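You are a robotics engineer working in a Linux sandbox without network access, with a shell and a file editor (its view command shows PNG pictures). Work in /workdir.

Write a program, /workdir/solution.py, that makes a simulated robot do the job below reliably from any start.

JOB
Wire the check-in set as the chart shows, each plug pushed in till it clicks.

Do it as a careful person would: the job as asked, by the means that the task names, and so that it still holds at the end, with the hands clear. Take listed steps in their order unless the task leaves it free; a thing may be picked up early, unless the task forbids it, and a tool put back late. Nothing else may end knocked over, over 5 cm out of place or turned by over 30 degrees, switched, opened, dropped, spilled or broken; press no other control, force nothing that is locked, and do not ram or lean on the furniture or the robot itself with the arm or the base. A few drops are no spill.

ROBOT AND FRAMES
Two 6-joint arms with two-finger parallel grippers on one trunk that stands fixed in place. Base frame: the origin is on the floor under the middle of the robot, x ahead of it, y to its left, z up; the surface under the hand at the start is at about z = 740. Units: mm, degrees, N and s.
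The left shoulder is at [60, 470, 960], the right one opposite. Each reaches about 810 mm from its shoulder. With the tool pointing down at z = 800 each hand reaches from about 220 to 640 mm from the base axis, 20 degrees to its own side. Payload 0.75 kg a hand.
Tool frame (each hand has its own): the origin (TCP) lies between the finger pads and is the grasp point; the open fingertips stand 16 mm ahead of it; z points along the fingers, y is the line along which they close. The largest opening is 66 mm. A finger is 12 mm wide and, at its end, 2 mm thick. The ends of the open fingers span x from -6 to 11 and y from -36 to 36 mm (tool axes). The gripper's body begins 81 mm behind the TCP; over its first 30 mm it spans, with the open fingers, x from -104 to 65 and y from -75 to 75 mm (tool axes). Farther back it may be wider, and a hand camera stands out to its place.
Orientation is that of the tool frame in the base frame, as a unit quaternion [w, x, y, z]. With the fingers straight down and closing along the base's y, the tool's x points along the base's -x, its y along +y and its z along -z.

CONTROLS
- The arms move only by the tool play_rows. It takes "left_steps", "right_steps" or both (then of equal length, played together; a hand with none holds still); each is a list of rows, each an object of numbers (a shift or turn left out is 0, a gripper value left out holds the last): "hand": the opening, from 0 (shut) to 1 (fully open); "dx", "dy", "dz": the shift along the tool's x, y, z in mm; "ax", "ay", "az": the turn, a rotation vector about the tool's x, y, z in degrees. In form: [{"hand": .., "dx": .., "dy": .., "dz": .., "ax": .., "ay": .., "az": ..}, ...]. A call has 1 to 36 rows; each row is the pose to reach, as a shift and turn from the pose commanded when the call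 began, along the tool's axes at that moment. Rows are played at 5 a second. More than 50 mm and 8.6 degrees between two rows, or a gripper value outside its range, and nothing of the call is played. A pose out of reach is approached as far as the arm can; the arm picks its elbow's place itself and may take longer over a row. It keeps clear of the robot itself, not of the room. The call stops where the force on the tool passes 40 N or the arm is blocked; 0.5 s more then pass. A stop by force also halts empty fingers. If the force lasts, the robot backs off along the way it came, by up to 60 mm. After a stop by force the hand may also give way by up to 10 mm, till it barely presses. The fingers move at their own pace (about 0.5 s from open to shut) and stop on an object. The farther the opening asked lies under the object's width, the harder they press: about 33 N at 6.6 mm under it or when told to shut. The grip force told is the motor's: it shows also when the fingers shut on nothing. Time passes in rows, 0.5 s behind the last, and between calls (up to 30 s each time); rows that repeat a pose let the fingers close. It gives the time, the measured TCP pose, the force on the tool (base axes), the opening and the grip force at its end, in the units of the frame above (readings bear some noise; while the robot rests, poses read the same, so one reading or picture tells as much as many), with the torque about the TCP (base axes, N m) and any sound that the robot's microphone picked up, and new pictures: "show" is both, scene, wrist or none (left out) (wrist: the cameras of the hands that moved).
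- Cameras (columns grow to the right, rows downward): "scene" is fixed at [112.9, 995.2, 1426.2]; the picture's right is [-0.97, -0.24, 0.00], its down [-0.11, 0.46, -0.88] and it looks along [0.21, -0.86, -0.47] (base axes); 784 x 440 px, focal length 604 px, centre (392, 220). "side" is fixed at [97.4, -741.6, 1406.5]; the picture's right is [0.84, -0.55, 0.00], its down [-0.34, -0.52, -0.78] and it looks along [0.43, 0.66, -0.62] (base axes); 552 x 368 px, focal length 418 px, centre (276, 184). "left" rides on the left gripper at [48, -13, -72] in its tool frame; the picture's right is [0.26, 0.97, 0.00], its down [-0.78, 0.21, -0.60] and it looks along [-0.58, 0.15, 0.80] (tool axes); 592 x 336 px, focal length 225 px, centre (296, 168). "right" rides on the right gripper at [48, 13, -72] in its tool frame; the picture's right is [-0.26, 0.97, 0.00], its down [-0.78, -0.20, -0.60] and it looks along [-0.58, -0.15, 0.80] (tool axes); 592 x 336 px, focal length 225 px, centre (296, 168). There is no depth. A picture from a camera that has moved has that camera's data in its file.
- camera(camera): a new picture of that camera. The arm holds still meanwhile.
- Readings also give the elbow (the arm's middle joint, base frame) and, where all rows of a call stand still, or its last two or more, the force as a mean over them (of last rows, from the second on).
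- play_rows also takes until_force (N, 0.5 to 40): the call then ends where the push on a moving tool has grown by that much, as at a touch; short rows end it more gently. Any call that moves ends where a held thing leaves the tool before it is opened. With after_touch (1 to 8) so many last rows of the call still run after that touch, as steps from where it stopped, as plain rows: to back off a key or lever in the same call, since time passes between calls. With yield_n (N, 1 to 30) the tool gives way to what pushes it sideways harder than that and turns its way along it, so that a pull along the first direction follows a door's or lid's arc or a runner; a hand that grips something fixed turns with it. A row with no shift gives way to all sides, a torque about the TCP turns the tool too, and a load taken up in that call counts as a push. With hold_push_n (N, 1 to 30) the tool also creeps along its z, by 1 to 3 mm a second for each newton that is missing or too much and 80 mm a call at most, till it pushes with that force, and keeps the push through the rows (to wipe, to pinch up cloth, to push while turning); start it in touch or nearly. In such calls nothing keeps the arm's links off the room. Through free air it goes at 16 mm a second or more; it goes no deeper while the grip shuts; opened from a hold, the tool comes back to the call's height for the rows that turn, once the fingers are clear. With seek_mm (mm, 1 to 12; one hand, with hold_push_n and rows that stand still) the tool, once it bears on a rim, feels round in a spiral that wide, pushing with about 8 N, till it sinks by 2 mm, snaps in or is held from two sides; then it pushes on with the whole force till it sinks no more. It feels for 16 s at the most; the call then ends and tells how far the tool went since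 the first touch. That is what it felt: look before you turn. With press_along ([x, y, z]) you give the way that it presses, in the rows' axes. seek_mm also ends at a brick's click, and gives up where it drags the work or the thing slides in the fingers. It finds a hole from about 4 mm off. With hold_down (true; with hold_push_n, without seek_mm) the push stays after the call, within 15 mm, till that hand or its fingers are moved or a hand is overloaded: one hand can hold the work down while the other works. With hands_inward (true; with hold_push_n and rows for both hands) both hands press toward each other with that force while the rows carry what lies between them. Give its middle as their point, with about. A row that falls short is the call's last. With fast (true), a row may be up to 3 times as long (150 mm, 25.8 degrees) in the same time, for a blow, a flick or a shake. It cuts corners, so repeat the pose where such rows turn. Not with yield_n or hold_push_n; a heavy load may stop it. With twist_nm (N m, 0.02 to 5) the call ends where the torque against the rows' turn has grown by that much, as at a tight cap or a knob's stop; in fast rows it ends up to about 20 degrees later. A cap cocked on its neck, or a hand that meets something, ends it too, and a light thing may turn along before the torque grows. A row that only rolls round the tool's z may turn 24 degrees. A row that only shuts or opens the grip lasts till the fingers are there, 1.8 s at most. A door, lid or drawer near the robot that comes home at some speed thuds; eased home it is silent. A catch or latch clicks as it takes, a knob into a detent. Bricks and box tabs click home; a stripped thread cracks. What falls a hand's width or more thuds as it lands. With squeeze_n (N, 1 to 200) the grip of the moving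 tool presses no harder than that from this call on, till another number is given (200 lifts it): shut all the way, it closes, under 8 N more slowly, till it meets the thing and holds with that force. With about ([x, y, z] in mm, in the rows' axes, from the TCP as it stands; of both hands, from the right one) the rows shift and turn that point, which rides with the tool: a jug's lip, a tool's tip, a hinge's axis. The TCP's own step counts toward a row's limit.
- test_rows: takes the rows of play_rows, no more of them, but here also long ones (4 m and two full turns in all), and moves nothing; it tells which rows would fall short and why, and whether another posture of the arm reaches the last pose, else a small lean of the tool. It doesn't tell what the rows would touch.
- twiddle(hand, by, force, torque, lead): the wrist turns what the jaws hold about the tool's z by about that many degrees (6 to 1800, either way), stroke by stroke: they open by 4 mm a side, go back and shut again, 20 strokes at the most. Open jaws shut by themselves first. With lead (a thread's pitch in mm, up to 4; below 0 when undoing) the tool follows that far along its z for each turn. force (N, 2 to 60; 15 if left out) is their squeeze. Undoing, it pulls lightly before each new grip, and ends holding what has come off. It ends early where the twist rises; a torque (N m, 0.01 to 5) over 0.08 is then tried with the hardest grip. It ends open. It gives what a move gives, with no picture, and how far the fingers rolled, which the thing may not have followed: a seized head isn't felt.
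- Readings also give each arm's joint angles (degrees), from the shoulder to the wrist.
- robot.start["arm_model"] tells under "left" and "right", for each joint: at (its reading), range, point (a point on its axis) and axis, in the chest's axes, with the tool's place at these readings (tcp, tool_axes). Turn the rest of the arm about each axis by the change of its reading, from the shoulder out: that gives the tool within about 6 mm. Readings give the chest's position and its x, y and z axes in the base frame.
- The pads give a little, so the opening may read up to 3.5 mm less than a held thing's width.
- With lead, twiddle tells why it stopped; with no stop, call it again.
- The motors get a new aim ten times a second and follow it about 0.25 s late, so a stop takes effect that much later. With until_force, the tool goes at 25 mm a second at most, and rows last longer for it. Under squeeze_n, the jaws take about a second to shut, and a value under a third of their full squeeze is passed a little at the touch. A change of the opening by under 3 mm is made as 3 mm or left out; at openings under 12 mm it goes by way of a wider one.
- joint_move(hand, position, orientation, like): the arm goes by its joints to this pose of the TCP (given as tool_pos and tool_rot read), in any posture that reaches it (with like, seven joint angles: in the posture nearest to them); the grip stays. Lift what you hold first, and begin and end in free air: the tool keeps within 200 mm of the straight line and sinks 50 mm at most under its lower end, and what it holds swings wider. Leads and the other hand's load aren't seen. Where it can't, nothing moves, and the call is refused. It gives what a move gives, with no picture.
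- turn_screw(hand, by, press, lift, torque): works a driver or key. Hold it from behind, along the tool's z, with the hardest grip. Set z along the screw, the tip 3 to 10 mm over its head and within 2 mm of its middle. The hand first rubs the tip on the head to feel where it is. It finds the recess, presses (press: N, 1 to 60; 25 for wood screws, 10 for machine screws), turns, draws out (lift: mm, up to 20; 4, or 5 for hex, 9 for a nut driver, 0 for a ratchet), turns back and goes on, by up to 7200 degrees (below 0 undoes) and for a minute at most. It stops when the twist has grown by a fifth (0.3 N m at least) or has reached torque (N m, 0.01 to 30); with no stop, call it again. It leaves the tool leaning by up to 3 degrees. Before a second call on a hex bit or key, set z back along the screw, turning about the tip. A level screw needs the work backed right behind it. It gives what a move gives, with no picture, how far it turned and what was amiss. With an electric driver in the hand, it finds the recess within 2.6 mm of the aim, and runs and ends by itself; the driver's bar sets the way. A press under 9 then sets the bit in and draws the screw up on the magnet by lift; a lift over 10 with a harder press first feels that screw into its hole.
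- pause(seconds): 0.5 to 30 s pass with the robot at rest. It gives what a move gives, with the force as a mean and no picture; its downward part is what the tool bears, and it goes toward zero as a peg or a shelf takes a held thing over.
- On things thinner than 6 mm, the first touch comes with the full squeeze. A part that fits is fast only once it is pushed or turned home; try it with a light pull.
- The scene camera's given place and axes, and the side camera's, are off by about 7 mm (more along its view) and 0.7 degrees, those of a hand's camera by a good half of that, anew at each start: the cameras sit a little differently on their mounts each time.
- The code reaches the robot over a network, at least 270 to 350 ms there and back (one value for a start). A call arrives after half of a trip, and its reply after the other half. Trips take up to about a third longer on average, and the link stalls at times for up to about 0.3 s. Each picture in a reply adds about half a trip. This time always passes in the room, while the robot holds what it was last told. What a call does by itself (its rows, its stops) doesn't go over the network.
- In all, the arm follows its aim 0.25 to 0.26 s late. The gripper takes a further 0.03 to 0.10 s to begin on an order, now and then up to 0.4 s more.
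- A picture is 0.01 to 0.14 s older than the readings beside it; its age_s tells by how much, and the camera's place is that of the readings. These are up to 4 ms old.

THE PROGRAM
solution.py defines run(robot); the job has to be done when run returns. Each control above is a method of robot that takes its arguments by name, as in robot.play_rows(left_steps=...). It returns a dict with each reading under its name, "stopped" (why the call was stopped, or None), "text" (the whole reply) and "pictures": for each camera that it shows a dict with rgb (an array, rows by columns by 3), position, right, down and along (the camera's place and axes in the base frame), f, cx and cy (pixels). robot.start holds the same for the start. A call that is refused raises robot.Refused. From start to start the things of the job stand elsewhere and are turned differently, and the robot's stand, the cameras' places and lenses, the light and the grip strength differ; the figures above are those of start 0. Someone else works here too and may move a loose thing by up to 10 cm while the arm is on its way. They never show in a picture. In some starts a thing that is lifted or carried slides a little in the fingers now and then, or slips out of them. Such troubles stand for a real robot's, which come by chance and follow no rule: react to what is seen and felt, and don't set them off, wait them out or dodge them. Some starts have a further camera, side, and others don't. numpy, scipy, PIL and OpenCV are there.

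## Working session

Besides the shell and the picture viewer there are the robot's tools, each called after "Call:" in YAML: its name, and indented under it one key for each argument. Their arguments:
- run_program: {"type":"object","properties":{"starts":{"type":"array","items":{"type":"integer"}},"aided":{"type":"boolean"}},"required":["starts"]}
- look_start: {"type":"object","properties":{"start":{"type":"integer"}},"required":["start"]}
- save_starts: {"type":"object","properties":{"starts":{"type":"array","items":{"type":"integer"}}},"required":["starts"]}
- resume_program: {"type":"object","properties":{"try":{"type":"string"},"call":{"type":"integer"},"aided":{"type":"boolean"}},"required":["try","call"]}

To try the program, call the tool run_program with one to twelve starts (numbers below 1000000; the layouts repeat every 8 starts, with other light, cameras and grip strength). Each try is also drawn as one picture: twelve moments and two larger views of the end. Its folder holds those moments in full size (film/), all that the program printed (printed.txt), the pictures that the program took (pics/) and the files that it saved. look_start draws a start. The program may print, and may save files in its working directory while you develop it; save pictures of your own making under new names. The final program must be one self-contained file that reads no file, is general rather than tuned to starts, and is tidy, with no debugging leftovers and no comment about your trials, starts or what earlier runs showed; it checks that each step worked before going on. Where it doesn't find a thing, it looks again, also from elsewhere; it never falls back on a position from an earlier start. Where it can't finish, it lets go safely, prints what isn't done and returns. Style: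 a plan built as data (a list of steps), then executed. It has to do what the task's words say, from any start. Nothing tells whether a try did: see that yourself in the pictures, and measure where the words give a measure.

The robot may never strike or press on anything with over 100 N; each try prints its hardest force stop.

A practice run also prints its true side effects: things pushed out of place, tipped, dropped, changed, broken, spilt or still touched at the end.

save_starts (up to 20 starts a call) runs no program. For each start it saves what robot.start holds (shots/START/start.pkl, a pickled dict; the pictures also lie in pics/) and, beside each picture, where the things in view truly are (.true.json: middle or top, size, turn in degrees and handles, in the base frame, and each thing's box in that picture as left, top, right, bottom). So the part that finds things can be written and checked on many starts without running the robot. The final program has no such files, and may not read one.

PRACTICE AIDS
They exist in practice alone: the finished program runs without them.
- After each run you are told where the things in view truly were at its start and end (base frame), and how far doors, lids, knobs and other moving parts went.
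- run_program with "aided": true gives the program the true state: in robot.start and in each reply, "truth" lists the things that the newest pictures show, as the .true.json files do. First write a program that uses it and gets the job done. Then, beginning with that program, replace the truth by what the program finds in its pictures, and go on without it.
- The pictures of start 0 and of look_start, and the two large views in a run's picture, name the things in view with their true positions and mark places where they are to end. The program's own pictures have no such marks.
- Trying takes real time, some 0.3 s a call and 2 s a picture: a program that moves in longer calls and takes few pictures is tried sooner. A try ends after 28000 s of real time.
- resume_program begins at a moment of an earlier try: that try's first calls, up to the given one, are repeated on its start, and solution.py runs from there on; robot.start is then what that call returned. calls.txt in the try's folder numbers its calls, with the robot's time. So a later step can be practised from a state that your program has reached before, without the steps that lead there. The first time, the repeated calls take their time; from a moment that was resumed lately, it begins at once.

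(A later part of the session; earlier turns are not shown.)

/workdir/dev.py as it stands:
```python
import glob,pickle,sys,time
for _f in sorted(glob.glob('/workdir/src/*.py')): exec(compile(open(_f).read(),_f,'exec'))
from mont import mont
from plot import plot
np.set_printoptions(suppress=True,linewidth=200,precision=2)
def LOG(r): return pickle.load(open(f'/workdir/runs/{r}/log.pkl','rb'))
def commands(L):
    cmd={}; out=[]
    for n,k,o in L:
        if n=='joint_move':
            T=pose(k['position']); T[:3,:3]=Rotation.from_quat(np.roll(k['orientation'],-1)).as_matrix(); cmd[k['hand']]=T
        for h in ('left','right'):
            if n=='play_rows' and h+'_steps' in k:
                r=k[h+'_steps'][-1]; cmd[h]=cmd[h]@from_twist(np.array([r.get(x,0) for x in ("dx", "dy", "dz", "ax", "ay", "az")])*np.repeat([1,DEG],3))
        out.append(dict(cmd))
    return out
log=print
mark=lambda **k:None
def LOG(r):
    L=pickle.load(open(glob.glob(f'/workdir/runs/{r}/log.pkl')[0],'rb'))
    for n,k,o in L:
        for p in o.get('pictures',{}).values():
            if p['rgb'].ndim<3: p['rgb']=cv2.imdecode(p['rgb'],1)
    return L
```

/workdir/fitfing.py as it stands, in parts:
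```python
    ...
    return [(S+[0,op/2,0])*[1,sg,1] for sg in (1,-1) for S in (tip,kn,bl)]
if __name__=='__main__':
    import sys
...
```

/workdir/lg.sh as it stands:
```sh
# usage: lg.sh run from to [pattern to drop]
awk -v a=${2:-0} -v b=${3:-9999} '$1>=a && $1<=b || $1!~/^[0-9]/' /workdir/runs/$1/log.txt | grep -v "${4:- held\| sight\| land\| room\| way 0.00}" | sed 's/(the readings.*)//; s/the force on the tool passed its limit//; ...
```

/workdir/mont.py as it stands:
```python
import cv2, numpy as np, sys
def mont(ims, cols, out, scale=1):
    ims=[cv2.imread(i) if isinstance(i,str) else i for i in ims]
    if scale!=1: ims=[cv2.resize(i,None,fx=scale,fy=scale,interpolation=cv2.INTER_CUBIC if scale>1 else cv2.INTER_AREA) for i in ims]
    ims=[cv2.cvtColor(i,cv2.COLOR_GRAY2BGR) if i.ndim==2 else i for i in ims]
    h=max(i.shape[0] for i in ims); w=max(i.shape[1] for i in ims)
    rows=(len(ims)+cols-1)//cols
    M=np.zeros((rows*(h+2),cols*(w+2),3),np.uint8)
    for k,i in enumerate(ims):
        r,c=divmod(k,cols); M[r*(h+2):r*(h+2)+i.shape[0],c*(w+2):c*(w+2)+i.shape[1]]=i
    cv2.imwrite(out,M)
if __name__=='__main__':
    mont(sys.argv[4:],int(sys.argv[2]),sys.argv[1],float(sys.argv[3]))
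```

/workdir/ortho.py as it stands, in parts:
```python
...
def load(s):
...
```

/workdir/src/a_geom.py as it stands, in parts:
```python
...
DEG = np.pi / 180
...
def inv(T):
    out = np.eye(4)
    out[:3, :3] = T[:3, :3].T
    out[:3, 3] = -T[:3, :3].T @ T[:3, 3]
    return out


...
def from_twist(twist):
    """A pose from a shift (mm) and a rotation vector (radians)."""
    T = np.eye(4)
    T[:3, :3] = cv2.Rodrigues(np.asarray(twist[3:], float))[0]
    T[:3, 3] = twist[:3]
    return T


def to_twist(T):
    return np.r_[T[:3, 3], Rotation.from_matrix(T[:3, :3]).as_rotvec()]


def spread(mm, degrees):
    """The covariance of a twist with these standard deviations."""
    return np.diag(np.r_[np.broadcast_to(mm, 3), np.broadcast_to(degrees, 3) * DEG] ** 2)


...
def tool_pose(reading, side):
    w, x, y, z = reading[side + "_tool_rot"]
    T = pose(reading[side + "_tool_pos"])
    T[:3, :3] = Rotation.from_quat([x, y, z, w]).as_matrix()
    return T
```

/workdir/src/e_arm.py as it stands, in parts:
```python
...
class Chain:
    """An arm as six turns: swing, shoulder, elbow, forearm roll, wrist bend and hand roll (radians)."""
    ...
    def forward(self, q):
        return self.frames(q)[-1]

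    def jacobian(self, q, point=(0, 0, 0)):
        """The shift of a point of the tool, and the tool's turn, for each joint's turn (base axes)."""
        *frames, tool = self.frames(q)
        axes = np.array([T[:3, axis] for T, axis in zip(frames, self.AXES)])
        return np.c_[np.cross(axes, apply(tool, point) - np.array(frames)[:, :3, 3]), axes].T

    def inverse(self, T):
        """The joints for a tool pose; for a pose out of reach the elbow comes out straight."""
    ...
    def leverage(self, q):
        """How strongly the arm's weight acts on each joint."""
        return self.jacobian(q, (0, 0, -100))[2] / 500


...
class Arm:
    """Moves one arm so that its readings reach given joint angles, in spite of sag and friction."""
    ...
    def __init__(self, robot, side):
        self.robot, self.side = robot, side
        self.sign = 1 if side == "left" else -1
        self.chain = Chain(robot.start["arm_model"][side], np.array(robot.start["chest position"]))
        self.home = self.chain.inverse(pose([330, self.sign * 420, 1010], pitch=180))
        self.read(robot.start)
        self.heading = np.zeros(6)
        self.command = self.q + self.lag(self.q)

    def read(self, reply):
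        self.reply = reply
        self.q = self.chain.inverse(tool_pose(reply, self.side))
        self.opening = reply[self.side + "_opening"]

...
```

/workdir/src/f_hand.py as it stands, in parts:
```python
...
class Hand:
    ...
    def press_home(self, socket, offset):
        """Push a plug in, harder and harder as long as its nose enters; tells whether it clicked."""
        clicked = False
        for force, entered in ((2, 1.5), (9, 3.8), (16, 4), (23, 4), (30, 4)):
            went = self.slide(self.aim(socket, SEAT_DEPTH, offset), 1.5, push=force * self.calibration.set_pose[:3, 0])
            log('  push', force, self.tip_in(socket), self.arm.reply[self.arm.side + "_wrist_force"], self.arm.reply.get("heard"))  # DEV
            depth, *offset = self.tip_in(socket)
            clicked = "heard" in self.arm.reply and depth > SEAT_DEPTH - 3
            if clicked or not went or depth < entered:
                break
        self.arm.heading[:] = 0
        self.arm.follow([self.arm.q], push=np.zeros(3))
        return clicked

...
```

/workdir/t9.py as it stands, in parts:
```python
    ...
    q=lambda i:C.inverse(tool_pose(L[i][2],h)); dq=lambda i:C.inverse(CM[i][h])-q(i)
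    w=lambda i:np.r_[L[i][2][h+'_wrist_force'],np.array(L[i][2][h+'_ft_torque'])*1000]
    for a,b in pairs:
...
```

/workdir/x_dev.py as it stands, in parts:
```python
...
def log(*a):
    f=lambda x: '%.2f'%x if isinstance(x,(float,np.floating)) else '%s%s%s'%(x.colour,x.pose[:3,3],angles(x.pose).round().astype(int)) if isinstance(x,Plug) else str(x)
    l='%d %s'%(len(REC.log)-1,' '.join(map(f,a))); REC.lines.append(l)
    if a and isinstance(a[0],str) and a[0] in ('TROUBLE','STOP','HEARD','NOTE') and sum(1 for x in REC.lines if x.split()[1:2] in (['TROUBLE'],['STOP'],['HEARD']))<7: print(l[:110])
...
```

```bash
cd /workdir && cat > ins.py <<'E'
import sys,glob,re
for r in sorted(glob.glob('runs/'+sys.argv[1])):
    print('==',r); out=''
    for l in open(r+'/log.txt'):
        w=re.sub(r'[\[\],]',' ',l).split()
        if 'direct' in w:
            if '|' in out: print(out)
            out='%s %s %s%s'%(w[0],w[1][:4],w[-2][0],w[-1]); n=0; first=True
        elif w[1:2]==['lined']: n+=1; last=w[3:5]; first=True
        elif w[1:2]==['push']:
            if first: out+=' |%d(%s,%s)>(%s,%s)'%(n,*last,*w[4:6]); n=0; first=False
            out+=' %s'%w[3]+('*' if 'snap' in w else '')
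        elif w[1:2]==['STOP']: out+=' S'
    print(out)
E
python3 ins.py '012_start[0-6]' | cut -c1-260
```

```text
== runs/012_start0
36 B r22 |1(-0.1,-0.3)>(0.1,0.4) 3.3 9.9 11.4*
52 D r18 |1(-0.7,0.2)>(-0.4,-0.5) 6.5 11.3*
67 A r32 |3(0.3,1.3)>(-0.1,0.2) 3.3 7. 10.9*
89 CARD r18 |1(0.2,-0.5)>(-0.2,-0.4) 7.7 9.4 11.3*
106 FIBR l22 |1(-0.2,0.2)>(0.4,-0.9) 7.5 10.4 11.7*
122 DOOR l18 |4(-1.7,1.8)>(-0.1,0.1) 6.3 9.2 11.9*
204 C r18 |3(1.1,1.2)>(-0.1,0.3) 3.5 7.2 7.8 12.1*
231 NOIS r22 |1(-0.4,0.)>(-0.2,-0.2) 6.7 8.1 9.8 12.7*
== runs/012_start2
27 B l22 |1(0.6,-0.3)>(0.4,-1.3) 7.8 10.2 14.2*
44 C l37 |1(-0.2,-0.3)>(-0.5,-1.2) 1.3 |4(0.3,2.6)>(-7.1,-0.3) -0.4 |2(1.9,1.3)>(-0.1,1.) 2.3 5.9 10.*
83 D r32 |1(0.,0.9)>(-0.,0.1) 6.3 8.7 11.1*
116 A l22 |1(-0.5,0.9)>(-0.1,0.1) 4.6 6.6 10.6*
139 CARD r22 |1(0.7,0.5)>(0.,-0.3) 7.4 9.6 12.2*
156 NOIS r22 |1(0.5,0.7)>(0.3,-0.3) 6.1 8.9 10.6*
177 DOOR l22 |2(0.1,0.)>(0.2,-1.2) 6.2 6.7 6.8 S 6.4 |3(-0.6,1.2)>(-2.9,-1.2) 1.2 |2(1.1,1.5)>(0.1,0.4) -0.4 |3(-1.9,0.1)>(-0.9,-1.3) -2. |2(-0.3,-2.)>(-1.3,-3.7) -2. |2(0.5,1.8)>(-1.4,1.5) -2.3
247 DOOR l22 |1(-0.7,-0.)>(0.,-0.5) 6.5 7.8 9.3 12.*
268 FIBR l18 |1(0.4,-0.6)>(-0.5,-2.1) 7.2 9.9 12.4*
== runs/012_start3
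26 B r37 |4(0.6,2.3)>(5.9,-0.3) 0.5 |4(0.4,1.9)>(1.1,-0.6) 0.1 |4(3.3,1.9)>(6.9,-0.5) -0.2 |4(-0.4,3.3)>(5.4,0.8) -0.4 |4(1.9,1.1)>(0.1,-0.2) 3.3 7. 11.7*
109 CARD r18 |1(-0.5,0.7)>(-0.,-0.3) 7.9 12.*
124 D r18 |3(0.3,1.1)>(0.8,0.3) 2.8 6.2 8.6 11.6*
148 FIBR l22 |2(0.2,1.2)>(-0.4,-1.4) 7.5 10.1 11.2 12.3*
168 DOOR l22 |1(-0.4,1.)>(-0.3,-0.1) 7.2 11.9*
203 C r22 |1(-0.2,0.3)>(0.,0.2) 3.3 7.2 11.3*
219 NOIS r22 |2(0.3,0.9)>(0.2,-0.2) 6.7 8.2 12.5*
286 A l32 |1(-0.1,-0.4)>(-0.3,-0.3) 5.1 8.5 10.1*
== runs/012_start4
34 B l22 |2(-0.8,0.5)>(-5.6,-2.3) 1.2 |3(-0.4,1.9)>(-5.6,-0.8) 1.1 |3(0.9,1.4)>(0.2,0.) 6.3 10.6*
89 D r37 |1(0.1,-0.)>(-0.1,0.2) 7.1 10.3 12.*
107 DOOR l22 |2(-0.1,-0.2)>(-0.,-0.2) 6.9 10.7*
126 FIBR l18 |1(-0.5,-0.1)>(0.,-0.5) 6.7 8.2 10.6 12.3*
164 A l22 |1(0.5,0.2)>(-0.1,-0.3) 6.2 7.9 8.2 12.1*
186 NOIS r22 |1(0.3,0.7)>(0.1,0.3) 6.8 7.7 10.1 12.4*
249 C l18
== runs/012_start5
28 CARD r32 |1(0.2,-0.2)>(-0.4,-0.7) 6.5 8.5 10. 10.1*
47 FIBR l18 |4(-1.6,0.8)>(0.4,-1.1) 6.5 8. 8.7 9. 12.9*
79 NOIS r18 |4(1.,1.3)>(0.1,0.) 6.6 11.6*
135 A l22 |1(0.2,1.)>(0.2,0.2) 6.2 9.1 11.6*
180 D r37 |1(0.2,0.4)>(0.2,-0.5) 7.2 9.6 12.3*
203 B l22 |4(-1.4,1.5)>(-4.5,-0.8) 1.4 |3(0.2,2.2)>(-0.9,-0.9) 2. 10.1 12.3*
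239 C l22 |1(0.,0.2)>(-0.4,-0.7) 6.1 8.4 11.1*
255 DOOR l22 |1(0.7,0.1)>(0.3,-0.3) 6.4 11.*
== runs/012_start6
29 B r22 |1(-0.7,0.3)>(0.2,-0.1) 3.9 8.2 10.7 13.5*
47 A r22 |2(0.7,-0.1)>(0.3,0.1) 2.2 4.3 7.2 8.4
74 A r22 |2(0.9,1.1)>(0.8,-0.3) 2.2 2.8 |4(1.6,1.5)>(-0.2,0.) 3.7 7.6 8.9 11.3 S 12.7*
111 CARD r37 |1(-0.1,-0.5)>(-0.1,-0.9) 6. 7.4 8.9 10.5 12.2*
129 NOIS r18 |1(-0.6,0.3)>(-0.,-0.2) 6.4 9. 9.5 13.*
150 D r18 |2(0.1,0.6)>(0.1,0.2) 5.8 9. 11.6*
181 C r22 |1(0.7,-0.3)>(0.2,-0.4) 2.6 5.7 6.3 9.2 12.3*
201 DOOR l27 |1(0.1,0.6)>(-0.5,0.1) 6.2 9.1 10.8*
217 FIBR l22 |3(-0.3,1.)>(0.,-0.1) 7.8 10.9*
```

```bash
cd /workdir && cat > an2.py <<'E'
from dev import *
from scipy.optimize import least_squares
def light(r):
    import os
    f=glob.glob(f'runs/{r}')[0]
    if not os.path.exists(f+'/light.pkl'):
        L=pickle.load(open(f+'/log.pkl','rb'))
        for n,k,o in L: o.pop('pictures',None)
        pickle.dump(L,open(f+'/light.pkl','wb'))
    return pickle.load(open(f+'/light.pkl','rb'))
def rowsT(k,h): return [from_twist(np.array([r.get(x,0) for x in ("dx", "dy", "dz", "ax", "ay", "az")])*np.repeat([1,DEG],3)) for r in k[h+'_steps']]
def series(L,h,ch,off):
    q0=ch.inverse(tool_pose(L[0][2],h)); C=ch.forward(q0+Arm.SAG*ch.leverage(q0)+off); out=[]
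    for i,(n,k,o) in enumerate(L):
        if n=='play_rows' and h+'_steps' in k:
            C=C@rowsT({h+'_steps':k[h+'_steps'][-1:]},h)[0]; T=tool_pose(o,h)
            if o['stopped']: break
            out.append((i,ch.inverse(C),ch.inverse(T),np.array(o[h+'_wrist_force']),np.array(o[h+'_ft_torque'])))
    return out
if __name__=='__main__':
    L=light(sys.argv[1]); h=sys.argv[2]
    ch=Chain(L[0][2]['arm_model'][h],np.array(L[0][2]['chest position']))
    S=series(L,h,ch,np.zeros(6))
    for a,b in zip(S,S[1:]):
        i,c,q,f,t=b
        if int(sys.argv[3])<=i<=int(sys.argv[4]):
            tau=-(np.r_[f,t*1e3]@ch.jacobian(q))/1e3
            print(i,'q',(q/DEG).round(0),'dc',(c-a[1])/DEG,'dq',(q-a[2])/DEG,'c-q',(c-q)/DEG,'tau',tau)
E
python3 an2.py 012_start3 right 33 62 | sed 's/  */ /g'; sh lg.sh 012_start3 33 62
```

```text
33 q [ 62. -23. 43. -39. 60. 84.] dc [ 0.14 -8.08 1.5 2.66 5.09 -5.2 ] dq [ 0.05 -6.85 1.7 2.65 4.73 -4.64] c-q [-0.18 -2.25 -1.02 -0.18 0.35 -0.42] tau [-1.81 -0.95 1.72 -0.09 2.32 -0.03]
34 q [ 56. -26. 50. -42. 55. 85.] dc [-5.86 -3.71 8.02 -3.33 -5.83 1.85] dq [-6.15 -3.33 7.43 -3.24 -5.6 1.28] c-q [ 0.11 -2.63 -0.43 -0.27 0.11 0.15] tau [-1.61 -0.56 2.78 0.22 2.71 0.04]
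35 q [ 56. -24. 49. -42. 53. 86.] dc [ 0.03 4.09 -1.65 -0.9 -1.69 1.46] dq [-0.03 2.55 -1.6 -0.63 -1.29 1.06] c-q [ 0.17 -1.1 -0.49 -0.53 -0.28 0.55] tau [ 0.26 0.58 -0.75 -0.06 -0.94 0.08]
36 q [ 55. -23. 48. -40. 53. 83.] dc [-1.59 0.85 -1.78 2.69 -0.39 -3.95] dq [-1.23 0.4 -0.8 2.36 -0.89 -3.26] c-q [-0.19 -0.65 -1.47 -0.21 0.21 -0.13] tau [ 1.12 -0.62 -3.08 -0.41 -2.53 -0.07]
37 q [ 54. -23. 47. -40. 52. 82.] dc [-0.65 0.73 -1.18 -0.1 -0.09 -0.71] dq [-0.62 0.75 -1.23 -0.06 -0.39 -0.59] c-q [-0.22 -0.67 -1.42 -0.24 0.51 -0.25] tau [ 0.88 -0.53 -2.38 -0.47 -1.91 -0.12]
38 q [ 56. -24. 51. -41. 52. 85.] dc [ 2.06 -3.24 4.88 -1.32 -0.31 3.59] dq [ 1.66 -1.65 4.35 -1.11 -0.05 2.96] c-q [ 0.17 -2.26 -0.88 -0.45 0.26 0.38] tau [-1.63 -0.57 2.82 0.17 2.67 0. ]
39 q [ 55. -23. 48. -42. 53. 84.] dc [-1.35 2.75 -3.83 -0.16 0.96 -1.86] dq [-1.1 1.2 -3.38 -0.21 0.97 -1.43] c-q [-0.08 -0.71 -1.34 -0.4 0.25 -0.06] tau [ 1.14 -0.74 -2.88 -0.37 -2.3 -0.07]
40 q [ 55. -22. 46. -42. 52. 84.] dc [-0.55 0.85 -1.24 -0.21 -0.67 -0.45] dq [-0.29 0.91 -1.27 -0.5 -0.7 0.01] c-q [-0.34 -0.77 -1.31 -0.11 0.28 -0.51] tau [ 1.44 0.57 -1.8 -0.14 -1.92 -0.03]
41 q [ 56. -24. 50. -43. 52. 87.] dc [ 2.01 -3.34 5.05 -0.88 -0.26 3.45] dq [ 1.58 -1.52 4.18 -0.8 -0.08 3.09] c-q [ 0.1 -2.58 -0.44 -0.2 0.1 -0.16] tau [-1.88 -0.73 2.49 0.08 2.65 0.04]
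42 q [ 55. -23. 48. -41. 53. 84.] dc [-1.58 2.41 -3.71 1.67 0.76 -3.17] dq [-1.22 0.6 -2.73 1.54 0.65 -2.97] c-q [-0.26 -0.77 -1.42 -0.06 0.2 -0.36] tau [ 1.29 -1.1 -2.85 -0.39 -2.07 -0.06]
43 q [ 55. -22. 45. -41. 54. 82.] dc [-0.67 0.8 -1.58 0.61 -0.27 -1.31] dq [-0.38 1.38 -2.91 0.68 0.8 -1.47] c-q [-0.55 -1.36 -0.09 -0.13 -0.88 -0.2 ] tau [ 1.15 -0.04 -2.35 -0.27 -2.19 -0.09]
44 q [ 56. -24. 51. -42. 51. 86.] dc [ 1.96 -3.6 5.68 -1.57 -1.04 3.78] dq [ 1.14 -2.46 6.33 -1.59 -2.31 3.82] c-q [ 0.27 -2.5 -0.74 -0.11 0.39 -0.24] tau [-1.4 -1.43 2.11 0.15 2.44 0.09]
45 q [ 55. -23. 47. -40. 53. 83.] dc [-1.41 2.53 -4. 1.75 1.08 -3. ] dq [-0.8 1.06 -3.92 1.69 1.58 -3.13] c-q [-0.34 -1.02 -0.82 -0.05 -0.1 -0.11] tau [ 1.56 -0.39 -2.78 -0.26 -2.35 -0.07]
46 q [ 54. -22. 46. -40. 53. 82.] dc [-0.6 0.95 -1.55 0.16 0.28 -0.85] dq [-0.7 0.64 -1.09 0.33 -0.18 -0.96] c-q [-0.24 -0.71 -1.28 -0.23 0.35 -0.01] tau [ 0.99 -0.6 -3.04 -0.39 -2.49 -0.05]
47 q [ 54. -20. 42. -38. 55. 80.] dc [-1.78 1.92 -3.82 0.5 0.69 -2.44] dq [-0.29 2.17 -4.2 1.69 1.67 -2.57] c-q [-1.74 -0.96 -0.9 -1.41 -0.64 0.13] tau [-1.38 -0.38 -3.9 -1.09 -3.25 -0.1 ]
48 q [ 54. -20. 42. -39. 55. 80.] dc [ 1.68 -0.69 0.28 1.11 0.64 0.02] dq [ 0.05 -0.03 0.14 -0.12 0.15 0.1 ] c-q [-0.11 -1.61 -0.76 -0.18 -0.14 0.05] tau [ 1.06 -1.53 -2.25 -0.29 -1.42 -0.04]
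49 q [ 56. -24. 50. -42. 53. 86.] dc [ 2.23 -4.53 8.45 -3.16 -2.05 6.15] dq [ 2.12 -3.35 7.7 -2.96 -1.85 5.99] c-q [ 0.01 -2.8 -0.01 -0.38 -0.34 0.22] tau [-1.49 -0.35 2.59 0.2 2.53 0.06]
50 q [ 55. -23. 48. -41. 53. 84.] dc [-1.57 2.25 -3.28 1.26 0.01 -2.73] dq [-1.24 0.28 -2.09 0.91 -0.16 -1.87] c-q [-0.32 -0.83 -1.19 -0.03 -0.17 -0.64] tau [ 1.12 -0.32 -2.74 -0.45 -2.38 -0.08]
51 q [ 54. -23. 47. -41. 52. 83.] dc [-0.54 0.87 -1.27 -0.6 0.17 -0.75] dq [-0.68 0.66 -0.92 -0.42 -0.37 -0.99] c-q [-0.18 -0.62 -1.54 -0.21 0.37 -0.4 ] tau [ 1.2 -0.12 -2.57 -0.43 -2.21 -0.11]
52 q [ 56. -24. 50. -42. 52. 86.] dc [ 2.18 -3.17 4.79 -0.95 -0.24 3.67] dq [ 1.91 -1.09 3.58 -0.97 0.11 3.15] c-q [ 0.08 -2.71 -0.33 -0.19 0.02 0.12] tau [-1.52 -0.74 2.3 0.28 2.39 0.12]
53 q [ 55. -23. 47. -41. 53. 84.] dc [-1.48 2.63 -3.93 1.04 0.94 -2.59] dq [-1.2 0.72 -3.09 1.06 0.74 -2.26] c-q [-0.2 -0.8 -1.17 -0.2 0.22 -0.21] tau [ 0.19 0.68 -0.88 -0.09 -1.13 0.03]
54 q [ 54. -23. 46. -41. 52. 83.] dc [-0.61 0.66 -1. -0.06 -0.75 -0.98] dq [-0.55 0.44 -0.74 -0.13 -0.71 -0.68] c-q [-0.26 -0.58 -1.43 -0.13 0.17 -0.51] tau [ 0.68 -0.42 -2.47 -0.4 -2.07 -0.05]
55 q [ 56. -24. 51. -42. 52. 86.] dc [ 2.1 -3.17 4.9 -1.27 -0.27 3.55] dq [ 1.59 -1.5 4.59 -1.32 -0.46 3.28] c-q [ 0.25 -2.25 -1.11 -0.09 0.36 -0.25] tau [-2.1 -0.69 2.54 0.1 2.61 0.04]
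56 q [ 55. -23. 47. -42. 54. 84.] dc [-1.24 2.75 -3.98 0.32 1.13 -2.06] dq [-0.79 1.53 -4.42 0.37 1.54 -2.38] c-q [-0.2 -1.03 -0.66 -0.13 -0.05 0.07] tau [ 1.42 -0.13 -2.59 -0.23 -2.31 -0.04]
57 q [ 55. -22. 46. -43. 53. 84.] dc [-0.45 0.67 -0.61 -1.27 -0.8 0.87] dq [-0.49 0.59 -0.56 -0.56 -0.5 0.39] c-q [-0.16 -0.96 -0.71 -0.84 -0.35 0.55] tau [ 1.16 0.15 -2.05 -0.24 -2.01 0.01]
58 q [ 57. -24. 51. -44. 52. 88.] dc [ 2.13 -3.32 5.15 -1.29 -0.41 3.06] dq [ 1.87 -1.82 5.05 -1.72 -0.75 3.76] c-q [ 0.1 -2.46 -0.61 -0.4 -0. -0.14] tau [-1.61 -0.86 2.8 0.24 2.84 0.02]
59 q [ 55. -23. 48. -43. 53. 85.] dc [-1.66 2.36 -3.79 2.01 0.68 -3.37] dq [-1.35 0.7 -3.2 1.61 0.53 -3.36] c-q [-0.21 -0.79 -1.2 -0. 0.15 -0.16] tau [ 1.8 -0.47 -2.92 -0.29 -2.45 -0.07]
60 q [ 55. -22. 46. -43. 53. 84.] dc [-0.49 0.99 -1.43 -0.82 0.11 -0.28] dq [-0.44 1.13 -1.64 -0.2 0.29 -0.46] c-q [-0.26 -0.94 -0.99 -0.63 -0.03 0.02] tau [ 1.25 -0.5 -3.02 -0.58 -2.53 -0.11]
61 q [ 55. -21. 44. -42. 55. 82.] dc [-1.84 1.65 -3.44 0.95 0.3 -2.44] dq [-0.33 1.48 -2.73 1.08 1.43 -1.82] c-q [-1.76 -0.77 -1.7 -0.76 -1.16 -0.6 ] tau [-1.44 -0.02 -4.5 -1.19 -3.96 -0.09]
62 q [ 55. -21. 44. -42. 54. 83.] dc [ 1.73 -0.9 1.13 0.43 1.03 0.77] dq [ 0.08 -0.09 0.33 -0.41 -0.24 0.59] c-q [-0.1 -1.58 -0.91 0.08 0.12 -0.42] tau [-0.92 0.78 0.87 0.13 0.52 -0.04]
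37 lined [-4.7 2.1 1.6]
40 lined [-4.2 3.1 2.1]
43 lined [-4.6 3.2 2.4]
46 lined [-3.9 0.6 2.3]
47 push 2 [ 0.5 5.9 -0.3] [-16.6, -13.3, 4.7] None
51 lined [-2.3 -0.1 3.5]
54 lined [-3.6 1.5 4.3]
57 lined [-3.6 1.2 2.7]
60 lined [-4. 0.4 1.9]
61 push 2 [ 0.1 1.1 -0.6] [-19.7, -15.9, 6.5] None
cpu 72
```

```bash
cd /workdir && cat > an3.py <<'E'
from an2 import *
L=light(sys.argv[1]); h=sys.argv[2]
ch=Chain(L[0][2]['arm_model'][h],np.array(L[0][2]['chest position']))
S=series(L,h,ch,np.zeros(6))
for a,b in zip(S,S[1:]):
    i,c,q,f,t=b
    if int(sys.argv[3])<=i<=int(sys.argv[4]):
        J=np.array(L[i][2][h+'_joint angles'])[[0,1,3,4,5,6]]
        hd=np.clip((c-a[1])/(.3*DEG),-1,1)
        E=ch.forward(c-Arm.FRICTION*hd-Arm.SAG*ch.leverage(q)); T=ch.forward(q)
        print(i,len(L[i][1][h+'_steps']),'t%.1f'%(L[i][2]['time']-L[i-1][2]['time']),J,(q/DEG).round(1),'err',T[:3,3]-E[:3,3],to_twist(inv(E)@T)[3:]/DEG)
E
python3 an3.py 012_start3 right 33 62 | sed 's/  */ /g'; python3 - <<'E'
import pickle
L=pickle.load(open('/workdir/runs/012_start3/light.pkl','rb'))
print(L[43][2]['text']); print(L[43][1])
E
```

```text
33 9 t3.0 [ 62.5 55.6 54.2 -38.7 60.2 83.8] [ 62.5 -23. 42.7 -38.6 60.3 83.8] err [-4.72 -1.36 -6.58] [ 0.42 0.49 -0.63]
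34 7 t2.3 [ 56.3 52.4 61.4 -41.8 54.7 84.9] [ 56.3 -26.3 50.2 -41.9 54.8 85.1] err [ 1.59 -3.69 -6.94] [ 0.46 0.19 -0.13]
35 5 t1.9 [ 56.3 54.9 60. -42.4 53.4 86.1] [ 56.3 -23.8 48.6 -42.5 53.5 86.1] err [ 2.25 0.9 -0.59] [-0.09 -0.07 0.11]
36 5 t2.3 [ 55. 55.3 59.1 -40. 52.5 82.7] [ 55.1 -23.4 47.8 -40.1 52.6 82.9] err [-0.46 0.6 -1.32] [-0.31 0.18 -0.18]
37 6 t2.5 [ 54.5 56.2 57.6 -40. 52.4 82.1] [ 54.4 -22.6 46.5 -40.2 52.2 82.3] err [ 0.05 1.39 -0.72] [-0.49 -0.04 -0.2 ]
38 5 t1.9 [ 56.1 54.5 62.1 -41.3 52.1 85.2] [ 56.1 -24.3 50.9 -41.3 52.1 85.2] err [-2.63 -1.63 -5.95] [ 0.14 0.41 -0.57]
39 7 t2.6 [ 55. 55.7 58.8 -41.5 53.1 83.9] [ 55. -23.1 47.5 -41.5 53.1 83.8] err [ 0.63 -1.33 -1.14] [ 0.12 0.1 -0.21]
40 5 t2.3 [ 54.7 56.6 57.4 -41.9 52.5 83.5] [ 54.7 -22.2 46.2 -42. 52.4 83.8] err [-0.32 2.08 -0.8 ] [-0.47 -0.19 -0.16]
41 5 t1.8 [ 56.3 55. 61.8 -42.9 52.3 86.9] [ 56.3 -23.7 50.4 -42.8 52.3 86.9] err [-2.01 -0.74 -6.41] [ 0.2 0.16 -0.19]
42 7 t2.7 [ 55.1 55.6 59. -41.2 53. 83.9] [ 55.1 -23.1 47.7 -41.3 53. 83.9] err [-1.02 -0.68 -2.29] [ 0.17 0.16 -0.15]
43 5 t2.2 [ 54.7 57. 56.1 -40.5 53.7 82.3] [ 54.7 -21.7 44.8 -40.6 53.8 82.5] err [-1.08 3.41 -0.96] [ 0.09 -0.07 -0.09]
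44 5 t1.9 [ 55.8 54.6 62.3 -42.2 51.5 86.2] [ 55.8 -24.2 51.1 -42.2 51.5 86.3] err [-1.05 -2.02 -7.05] [ 0.15 0.18 -0.13]
45 6 t2.4 [ 55. 55.5 58.6 -40.4 52.9 83.1] [ 55. -23.1 47.2 -40.5 53. 83.1] err [-0.58 0.8 -1.55] [ 0.17 0.02 -0.28]
46 5 t2.3 [ 54.4 56.3 57.3 -40.1 53. 82.1] [ 54.3 -22.5 46.1 -40.2 52.9 82.2] err [-0.42 0.65 -0.74] [-0.16 0.09 -0.32]
47 12 t3.3 [ 54.1 58.4 53.3 -38.6 54.4 79.7] [ 54. -20.3 41.9 -38.5 54.5 79.6] err [-14.86 11.23 -3.45] [-0.37 1.23 -0.82]
48 2 t1.3 [ 54.1 58.4 53.3 -38.5 54.8 79.6] [ 54.1 -20.3 42. -38.6 54.7 79.7] err [-3.92 0.6 2.07] [ 0.14 0.21 -0.24]
49 6 t2.1 [ 56.2 55. 61. -41.4 52.9 85.6] [ 56.2 -23.7 49.7 -41.5 52.8 85.7] err [-2.46 -0.06 -6.6 ] [ 0.4 0.24 -0.41]
50 6 t2.5 [ 55. 55.4 58.8 -40.6 52.7 83.6] [ 55. -23.4 47.7 -40.6 52.7 83.8] err [-1.03 0.12 -1.53] [0.16 0.07 0.17]
51 5 t2.2 [ 54.3 56. 57.9 -40.9 52.4 82.7] [ 54.3 -22.7 46.7 -41.1 52.3 82.8] err [ 0.21 -0.55 -0.77] [-0.06 -0.09 -0.17]
52 5 t1.9 [ 56.2 55. 61.5 -42. 52.5 85.9] [ 56.2 -23.8 50.3 -42. 52.4 86. ] err [-2.04 -0.77 -7.12] [ 0.3 0.17 -0.48]
53 7 t2.7 [ 55. 55.7 58.4 -40.9 53.2 83.6] [ 55. -23.1 47.2 -41. 53.2 83.7] err [-0.2 0.05 -1.29] [ 0.01 0.16 -0.04]
54 5 t2.2 [ 54.5 56.1 57.7 -40.9 52.5 82.9] [ 54.5 -22.7 46.5 -41.1 52.5 83. ] err [-0.05 1.16 0.31] [-0.37 -0.12 0.02]
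55 5 t2.0 [ 56.1 54.6 62.3 -42.4 52. 86.3] [ 56. -24.2 51.1 -42.4 52. 86.3] err [-1.84 -3.08 -6.57] [ 0.29 0.22 -0.23]
56 7 t2.7 [ 55.2 56. 58. -42. 53.4 83.9] [ 55.3 -22.6 46.6 -42.1 53.5 84. ] err [ 0.83 0.55 -0.76] [ 0.09 -0.01 -0.21]
57 5 t2.2 [ 54.8 56.7 57.3 -42.7 53. 84.3] [ 54.8 -22.1 46.1 -42.6 53. 84.3] err [ 0.59 0.88 -0.66] [-0.07 0.2 0.2 ]
58 5 t1.8 [ 56.6 54.8 62.5 -44.3 52.1 88. ] [ 56.6 -23.9 51.1 -44.3 52.3 88.1] err [-2.75 -1.45 -6.5 ] [ 0.31 0.35 -0.12]
59 7 t2.6 [ 55.3 55.6 59.1 -42.7 52.9 84.7] [ 55.3 -23.2 47.9 -42.7 52.8 84.7] err [ 0.02 -0.36 -1.12] [ 0.11 0.01 -0.24]
60 5 t2.3 [ 54.9 56.7 57.5 -42.8 53.1 84.1] [ 54.8 -22. 46.3 -42.9 53.1 84.3] err [-0.47 0.44 -1.81] [ 0.06 0.16 -0.26]
61 12 t3.4 [ 54.5 58.1 55. -41.9 54.4 82.5] [ 54.5 -20.6 43.6 -41.8 54.5 82.5] err [-15.8 6.22 -5.32] [ 0.67 1.03 -0.81]
62 3 t1.4 [ 54.6 58.1 55.1 -42.2 54.4 82.9] [ 54.6 -20.6 43.9 -42.3 54.3 83. ] err [-3.52 0.49 1.83] [0.03 0.01 0.3 ]
time: 154.2
left_tool_pos: [327.7, 418.9, 1009.7]
left_tool_rot: [0.002, 0.003, 1.0, 0.001]
left_wrist_force: [7.8, -2.0, 1.6]
left_ft_torque: [0.05, -0.08, 0.08]
left_opening: 66.0
left_finger_force: 0.0
left_joint angles: [10.9, -15.5, 0.0, 116.2, -0.1, 79.2, 10.4]
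left_elbow: [38.0, 474.1, 1265.2]
right_tool_pos: [504.3, -24.0, 796.9]
right_tool_rot: [0.32, 0.057, 0.946, -0.01]
right_wrist_force: [-7.6, -10.1, 3.1]
right_ft_torque: [0.07, -0.07, -0.05]
right_opening: 13.9
right_finger_force: 33.1
right_joint angles: [54.7, 57.0, 0.0, 56.1, -40.5, 53.7, 82.3]
right_elbow: [223.9, -237.9, 1073.8]
right joints allow a turn about the tool's z of: [90.0, -250.0]
chest position: [-0.1, -0.1, 960.1]
chest axes: [[1.0, 0.0, 0.0], [0.0, 1.0, 0.0], [0.0, 0.0, 1.0]]
{'right_steps': [{'dx': -1.815501359785344, 'dy': 0.12937835235521788, 'dz': 0.6557377864999694, 'ax': -0.05319054056605711, 'ay': 0.04716974959802254, 'az': 0.025621035637435265}, {'dx': -3.0454759072840716, 'dy': 0.5468474698807739, 'dz': 1.9585083044582348, 'ax': -0.19780782240726233, 'ay': 0.044704017493462984, 'az': 0.013001526807989322}, {'dx': -4.27586400892983, 'dy': 0.9424142291613435, 'dz': 3.2600964842373514, 'ax': -0.33619012864469366, 'ay': 0.04211065855390094, 'az': 0.00039382928227078384}, {'dx': -5.506305868839377, 'dy': 1.3155988095115134, 'dz': 4.560660720040005, 'ax': -0.46820152936210707, 'ay': 0.03949393786542647, 'az': -0.012203656471067052}, {'dx': -5.506305868839377, 'dy': 1.3155988095115134, 'dz': 4.560660720040005, 'ax': -0.46820152936210707, 'ay': 0.03949393786542647, 'az': -0.012203656471067052}], 'show': 'none'}
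```

```bash
cd /workdir && cat > an4.py <<'E'
from an2 import *
import re
def data(r,h,off):
    L=light(r); ch=Chain(L[0][2]['arm_model'][h],np.array(L[0][2]['chest position']))
    txt=open(glob.glob(f'runs/{r}/log.txt')[0]).read()
    bad=set()
    for m in re.finditer(r'^(\d+) +(push|land|TROUBLE)',txt,re.M): bad|={int(m[1])+d for d in range(3)}
    q=ch.inverse(tool_pose(L[0][2],h)); C=ch.forward(q+Arm.SAG*ch.leverage(q)+off); out=[]; c=ch.inverse(C); st=np.zeros(6)
    for i,(n,k,o) in enumerate(L):
        if n=='play_rows' and h+'_steps' in k:
            if o['stopped']: break
            for R in rowsT(k,h):
                c2=ch.inverse(C@R); st=np.clip(st+(c2-c)/(Arm.FRICTION*1.3+.25*DEG),-1,1); c=c2
            moved=np.abs(to_twist(R)[:3]).max()>1
            C=C@R; q=ch.inverse(tool_pose(o,h))
            if i not in bad and moved: out.append((i,c,q,st.copy(),ch.leverage(q),ch.jacobian(q)))
    return [np.array(x) for x in zip(*out)]
def fit(r,h,verbose=True):
    D0=data(r,h,np.zeros(6)); I,c,q,st,lev,J=D0
    G=np.stack([(data(r,h,np.eye(6)[j]*1e-3)[1]-c)/1e-3 for j in range(6)],-1)
    n=len(I); A=np.concatenate([-G,st[:,:,None]*np.eye(6),lev[:,:,None]*np.eye(6),(st*(abs(lev)-[0,.9,.6,0,0,0]))[:,:,None]*np.eye(6)],-1)
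    Ji=np.linalg.inv(J); R=Ji@spread(.8,.2)@Ji.transpose(0,2,1)+((abs(st)<.99)*Arm.FRICTION*.6+.03*DEG)[:,:,None]**2*np.eye(6)
    W=np.linalg.inv(np.linalg.cholesky(R)); y=(W@(c-q)[...,None])[...,0]; Aw=W@A; w=np.ones(n)
    pr=np.r_[np.zeros(6),Arm.FRICTION,Arm.SAG,np.zeros(6)]
    for it in range(5):
        x=np.linalg.lstsq(np.r_[(Aw*w[:,None,None]).reshape(-1,24),np.eye(24)/(2*DEG)],np.r_[(y*w[:,None]).ravel(),pr/(2*DEG)],rcond=None)[0]
        e=y-Aw@x; w=1/np.sqrt(1+(e**2).sum(1)/12)
    E=(J@((c-q)-A@x)[...,None])[...,0]; sat=(abs(st[:,:3])>.99).all(1)
    print(r[-6:],h[0],n,'off',x[:6]/DEG,'fr',x[6:12]/DEG,'sag',x[13:17]/DEG,'load',x[19:23]/DEG,'rms',(1.48*np.median(abs(E[sat]),0))[:3].round(1))
    return D0,E
if __name__=='__main__':
  for r in sorted(glob.glob('runs/01[12]_*')):
    for h in ('left','right'): fit(r[5:],h)
E
python3 an4.py | sed 's/  */ /g; s/0\././g'
```

```text
start1 l 74 off [-.02 .01 .24 -.03 -.02 -.03] fr [.19 .64 .48 .11 .09 .25] sag [1.42 .78 2.91 2.03] load [ .82 .42 -.65 .79] rms [.7 .7 .6]
start1 r 79 off [ .14 .1 .16 -.07 -.06 .19] fr [.3 .7 .42 .05 .1 .33] sag [1.36 .88 3.21 1.57] load [ .71 .06 .06 -.01] rms [.6 .7 .5]
start0 l 75 off [-.06 . .44 -.04 -.19 . ] fr [.31 .65 .48 .13 .11 .22] sag [1.29 .85 1.83 1.21] load [ .76 .12 -.2 -.14] rms [.6 .9 .7]
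start0 r 86 off [.05 .1 .17 .02 .01 .04] fr [.24 .7 .43 .09 .07 .25] sag [1.39 .92 2.89 1.1 ] load [ .71 .02 -.34 .85] rms [.7 1.1 .8]
start2 l 70 off [-.06 .14 .18 .02 .06 -.06] fr [.24 .64 .41 .14 .12 .26] sag [1.27 .82 2.27 2.19] load [ .67 .26 .19 -1.17] rms [.7 .8 .7]
start2 r 53 off [ .04 .15 .32 .06 -.19 .02] fr [.22 .68 .47 .12 .04 .31] sag [1.22 1.06 2.63 1. ] load [ .73 -.48 .73 .65] rms [1. .8 .5]
start3 l 63 off [-.21 -.15 .57 .04 -.05 -.1 ] fr [.32 .7 .45 .05 .07 .28] sag [1.63 .28 7.73 .69] load [ .43 -.04 -.09 .38] rms [2.1 1.8 2.5]
start3 r 126 off [ .06 .11 .25 -.02 -.02 .03] fr [.2 .69 .36 .04 .06 .21] sag [1.34 .75 2.08 1.45] load [ .82 .08 .46 -.15] rms [.8 .8 .7]
start4 l 110 off [-.02 .04 .25 . -.06 -.03] fr [.3 .66 .45 .09 .08 .33] sag [1.34 .92 3.47 .87] load [.86 .36 .31 .15] rms [.5 .6 .5]
start4 r 36 off [ .12 .13 .13 -.1 .04 .04] fr [.3 .62 .48 .06 .08 .1 ] sag [1.29 1. 3.89 1.37] load [ .85 .29 -1.41 .79] rms [.5 .4 .5]
start5 l 101 off [-.03 .27 -.01 -.01 .11 -.12] fr [.29 .7 .43 .05 .07 .26] sag [1.33 .93 3.25 1.65] load [ .81 .58 .04 -.17] rms [.8 1. .7]
start5 r 86 off [ .06 .11 .23 . -.04 .12] fr [.3 .67 .52 .06 .05 .24] sag [1.35 .72 2.77 1.5 ] load [.8 .23 .76 .55] rms [1.1 .9 1.2]
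start6 l 47 off [-.14 .15 -. .14 .03 -.03] fr [.32 .62 .33 .12 .15 .3 ] sag [ 1.39 .92 1.8 -.05] load [ .87 -.14 .22 -1.55] rms [1. .7 .7]
start6 r 60 off [ .03 .07 .3 -.03 .06 -. ] fr [.3 .72 .47 .1 .06 .3 ] sag [1.31 .83 3.52 1.84] load [ .63 -.53 -.15 -.02] rms [.9 .8 .7]
start7 l 55 off [-.09 -.08 .53 .01 -.22 -.11] fr [.31 .69 .54 .1 .11 .27] sag [1.31 .9 2.91 .96] load [ .75 .14 .94 -1.12] rms [1.6 1.4 1.2]
start7 r 118 off [ .29 -.47 .27 .15 .26 .34] fr [.34 .83 .4 .06 .06 .22] sag [ 3.28 -.39 11.42 2.67] load [ .29 1.1 .14 -1.56] rms [1.9 1.1 4.2]
```

```bash
cd /workdir && cat > an5.py <<'E'
from an4 import *
import io,contextlib
P=[];
for r in sorted(glob.glob('runs/01[12]_*')):
    for h in ('left','right'):
        I,c,q,st,lev,J=data(r[5:],h,np.array([0,.1,.23,0,0,0])*DEG)
        lag=(np.array([.28,0,.33,.09,.085,.26])+np.array([0,.76,.2,0,0,0])*abs(lev))*st+np.array([0,1.33,.88,2.8,1.4,0])*lev
        E=(J@(q+lag*DEG-c)[...,None])[...,0][:,:3]
        txt=open(r+'/log.txt').read(); lined={int(m[1]) for m in re.finditer(r'^(\d+) +lined',txt,re.M)}
        k=[j for j in range(3,len(I)) if I[j] in lined and I[j-2]==I[j]-2]
        out=[]
        for g in (0,.15,.3,.5,.7,1):
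            b=np.zeros(3); R=[]
            for j in range(len(I)):
                if j in k: R.append(E[j]-b)
                b+=g*(E[j]-b)
            out.append(np.sqrt(np.mean(np.array(R)[:,1:]**2)))
        print(r[-6:],h[0],len(k),np.array(out),E[k].mean(0),E[k].std(0))
        if r[-1]+h[0] in('3l','7r'): print([(int(i),*np.round(e).astype(int).tolist()) for i,e in zip(I[::5],E[::5])])
E
python3 an5.py | sed 's/  */ /g'
```

```text
start1 l 11 [0.59 0.63 0.58 0.53 0.55 0.71] [ 0.25 0.33 -0.44] [0.4 0.43 0.46]
start1 r 8 [1.32 0.9 0.94 0.95 0.93 0.87] [0.21 1.56 0.23] [0.59 0.88 0.47]
start0 l 5 [0.96 0.54 0.57 0.61 0.67 0.81] [-0.71 -1.22 -0.17] [0.33 0.47 0.33]
start0 r 10 [0.9 0.73 0.66 0.58 0.54 0.56] [-0. 0.75 -0.4 ] [0.82 0.79 0.53]
start2 l 9 [0.65 0.87 0.87 0.85 0.84 0.85] [ 0.11 0.26 -0.09] [0.47 0.75 0.46]
start2 r 3 [0.88 0.5 0.55 0.55 0.55 0.55] [-0.35 0.97 -0.66] [0.62 0.33 0.24]
start3 l 4 [2.98 1.11 0.82 0.78 0.82 0.98] [-2.42 -1.22 -2.11] [2.1 1.22 3.22]
[(2, 0, -1, 1), (9, 1, 0, 0), (25, 1, 0, 1), (150, 0, 0, -1), (158, 1, -1, 0), (169, 0, 1, -1), (177, -1, 0, 0), (186, -1, -1, 1), (197, 15, 14, -6), (279, -6, 0, -4), (287, -4, -2, -5), (292, -6, -4, -5), (300, -6, -3, -8)]
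start3 r 23 [1.16 0.92 0.91 0.91 0.9 0.94] [0.86 0.62 1. ] [0.42 0.9 0.72]
start4 l 10 [0.43 0.42 0.39 0.41 0.45 0.53] [-0.38 -0.44 -0.04] [0.3 0.27 0.32]
start4 r 2 [0.63 0.51 0.38 0.27 0.26 0.41] [-1.22 0.76 -0.27] [0.42 0.16 0.35]
start5 l 13 [0.73 0.63 0.67 0.68 0.7 0.77] [-0.02 -0.32 0.12] [0.67 0.82 0.51]
start5 r 6 [0.68 0.91 0.8 0.62 0.59 0.65] [-0.72 0.48 -0.06] [0.29 0.67 0.47]
start6 l 4 [2.13 1.03 1.03 0.96 0.92 0.86] [ 0.65 -2.65 1.18] [0.38 0.62 0.54]
start6 r 8 [0.68 0.62 0.58 0.6 0.66 0.73] [-1.29 -0.07 -0.62] [0.88 0.42 0.6 ]
start7 l 6 [2.07 0.82 0.6 0.61 0.66 0.78] [-6.22 -1.74 -0.82] [7.43 2.01 0.89]
start7 r 15 [9.68 0.74 0.74 0.68 0.64 0.7 ] [ -5.8 0.65 -12.15] [2.94 0.79 6.23]
[(1, 0, 1, 0), (17, -2, 2, -1), (26, -1, 0, -1), (35, 0, 2, 1), (43, -1, 2, 0), (48, 1, 1, 1), (58, -1, 1, 0), (66, 0, -1, -2), (72, 2, 0, 0), (207, 1, 0, -7), (226, -4, 0, -5), (348, -8, 1, -13), (353, -8, -3, -18), (361, -10, 1, -12), (374, -4, 1, -17), (379, -7, 0, -15), (389, -9, 4, -14), (394, -6, 0, -14), (402, -7, -1, -16), (411, -7, 1, -15), (416, -6, 0, -16), (424, -6, 0, -17), (432, -7, 1, -16), (437, -6, 1, -17)]
```

```bash
cd /workdir && cat > an6.py <<'E'
from an2 import *
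F0=np.array([.28,0,.33,.09,.085,.26])*DEG; F1=np.array([0,.76,.2,0,0,0])*DEG; SG=np.array([0,1.33,.88,2.8,1.4,0])*DEG
for r in ('012_start7','012_start2','012_start6'):
  L=light(r); txt=open(f'runs/{r}/log.txt').read()
  for i,(n,k,o) in enumerate(L):
    if not o.get('stopped'): continue
    h='left' if 'left_steps' in k else 'right'; ch=Chain(L[0][2]['arm_model'][h],np.array(L[0][2]['chest position']))
    q=ch.inverse(tool_pose(o,h)); C=ch.forward(q); c=q; st=np.zeros(6); j=i; T0=C
    while True:
        j+=1; k2,o2=L[j][1:]
        if o2['stopped'] or h+'_steps' not in k2: break
        for R in rowsT(k2,h):
            c2=ch.inverse(C@R); st=np.clip(st+(c2-c)/(F0+F1*abs(ch.leverage(c2))+.1*DEG),-1,1); c=c2
        C=C@R
        if f'\n{j}   lined' in txt:
            q=ch.inverse(tool_pose(o2,h)); lev=ch.leverage(q)
            print(r[-1],i,h[0],'elbow %.0f'%(q[2]/DEG),(q+(F0+F1*abs(lev))*st+SG*lev-c)/DEG,'sag',SG*lev/DEG,'moved',(T0-tool_pose(L[i-1][2],h))[:3,3],o['stopped'][-60:] if 'back' in o['stopped'] or 'way' in o['stopped'] else ''); break
E
python3 an6.py | sed 's/  */ /g; s/0\././g'; python3 an2.py 012_start2 left 188 193 | sed 's/  */ /g'
```

```text
7 140 l elbow 34 [-.15 -1.45 -.56 .17 .59 .09] sag [-. -1.62 -.56 .16 -.07 -. ] moved [1.4 .4 4.5] 
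7 160 l elbow 35 [-.04 -1.73 .44 .45 -.72 -.25] sag [-. -1.62 -.56 .17 -.07 -. ] moved [-.4 -1.7 -1. ] 
7 184 l elbow 35 [-.12 -1.55 .14 .33 -.41 -.33] sag [-. -1.62 -.56 .17 -.07 . ] moved [ . -.4 -.5] 
7 264 l elbow 34 [-.09 -1.99 .55 .45 -.55 -.24] sag [-. -1.62 -.56 .17 -.07 . ] moved [-. .1 .3] 
7 278 l elbow 34 [-. -1.25 -.59 .05 -.04 .21] sag [-. -1.62 -.56 .17 -.07 -. ] moved [-.3 -.2 -.3] 
7 294 l elbow 34 [-.01 -1.91 .48 .1 -.45 -.04] sag [-. -1.62 -.56 .17 -.07 . ] moved [-.6 -.4 -.2] 
7 324 l elbow 36 [-.01 -1.99 1.08 .63 -1.36 -.41] sag [-. -1.62 -.56 .17 -.07 . ] moved [-. -.5 -.1] 
7 443 r elbow 48 [ .05 -1.46 .14 -.85 -.61 .68] sag [ . -1.54 -.53 -.25 -.03 . ] moved [ .3 -. . ] 
7 458 r elbow 49 [ .15 -1.18 -.78 -.3 -.16 .11] sag [ . -1.55 -.53 -.26 -.02 -. ] moved [ .3 -.1 . ] 
7 571 l elbow 49 [-.01 -1.43 .03 -.09 -.51 .09] sag [-. -1.5 -.52 .04 -.04 -. ] moved [ .6 -.3 .3] 
7 597 l elbow 54 [ .44 -1.43 -1.4 .65 -1.62 .24] sag [-. -1.5 -.52 .07 -.06 . ] moved [-1.3 -.1 -.9] 
7 632 l elbow 68 [-.08 -1.26 .1 .01 -.7 .19] sag [-. -1.37 -.48 .01 -.03 -. ] moved [-.4 -.2 .4] 
7 658 l elbow 74 [ .84 -.15 -1.83 .33 -2.71 .77] sag [-. -1.35 -.48 .03 -.06 -. ] moved [-7.5 1.3 3.1] 
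2 193 l elbow 76 [ .04 -.95 -.53 -.31 -.22 .54] sag [-. -1.29 -.45 .02 -.02 -. ] moved [-.6 .9 .3] 
6 107 r elbow 119 [-.12 -1.13 -.51 3.72 .32 -3.3 ] sag [ . -.9 -.35 -.03 -.07 -. ] moved [ 1.4 .9 -.9] 
188 q [-32. -43. 79. 5. 47. -47.] dc [ 1.78 3.22 -5.19 -2.99 3.67 4.17] dq [ 1.18 1.65 -4.21 -2.72 3.46 3.5 ] c-q [ 0.26 -0.59 -1.25 -0.13 0.08 0.33] tau [ 0.18 -0.77 -2.91 0.16 -1.64 0.03]
189 q [-31. -42. 77. 5. 49. -46.] dc [ 0.76 1.28 -2.6 -0.96 2.05 1.24] dq [ 0.79 1.2 -2.23 -0.97 1.68 1.26] c-q [ 0.22 -0.51 -1.62 -0.12 0.45 0.31] tau [ 0.43 -0.33 -2.53 0.18 -1.57 0.02]
190 q [-30. -40. 74. 4. 52. -44.] dc [ 1.35 1.94 -4.1 -0.05 1.66 1.45] dq [ 0.8 1.97 -3.7 -0.32 2.48 1.46] c-q [ 0.77 -0.54 -2.03 0.15 -0.37 0.29] tau [ 0.7 -0.72 -5.54 0.4 -3.27 0.06]
191 q [-30. -40. 73. 4. 52. -45.] dc [ 0.97 -0.06 -0.4 1.06 -1.3 -0.03] dq [-0.05 0.11 -0.14 0.2 0.01 -0.04] c-q [ 1.8 -0.7 -2.29 1.01 -1.68 0.31] tau [ 3.1 0.43 -4.93 1.31 -3.09 0.14]
192 q [-30. -40. 73. 4. 52. -45.] dc [ 0.92 -0.13 -0.52 0.85 -0.66 -0.02] dq [-0.03 0.05 -0.12 -0. 0.07 -0.02] c-q [ 2.75 -0.88 -2.69 1.86 -2.41 0.31] tau [ 3.75 -0.48 -7.71 1.52 -4.63 0.59]
```

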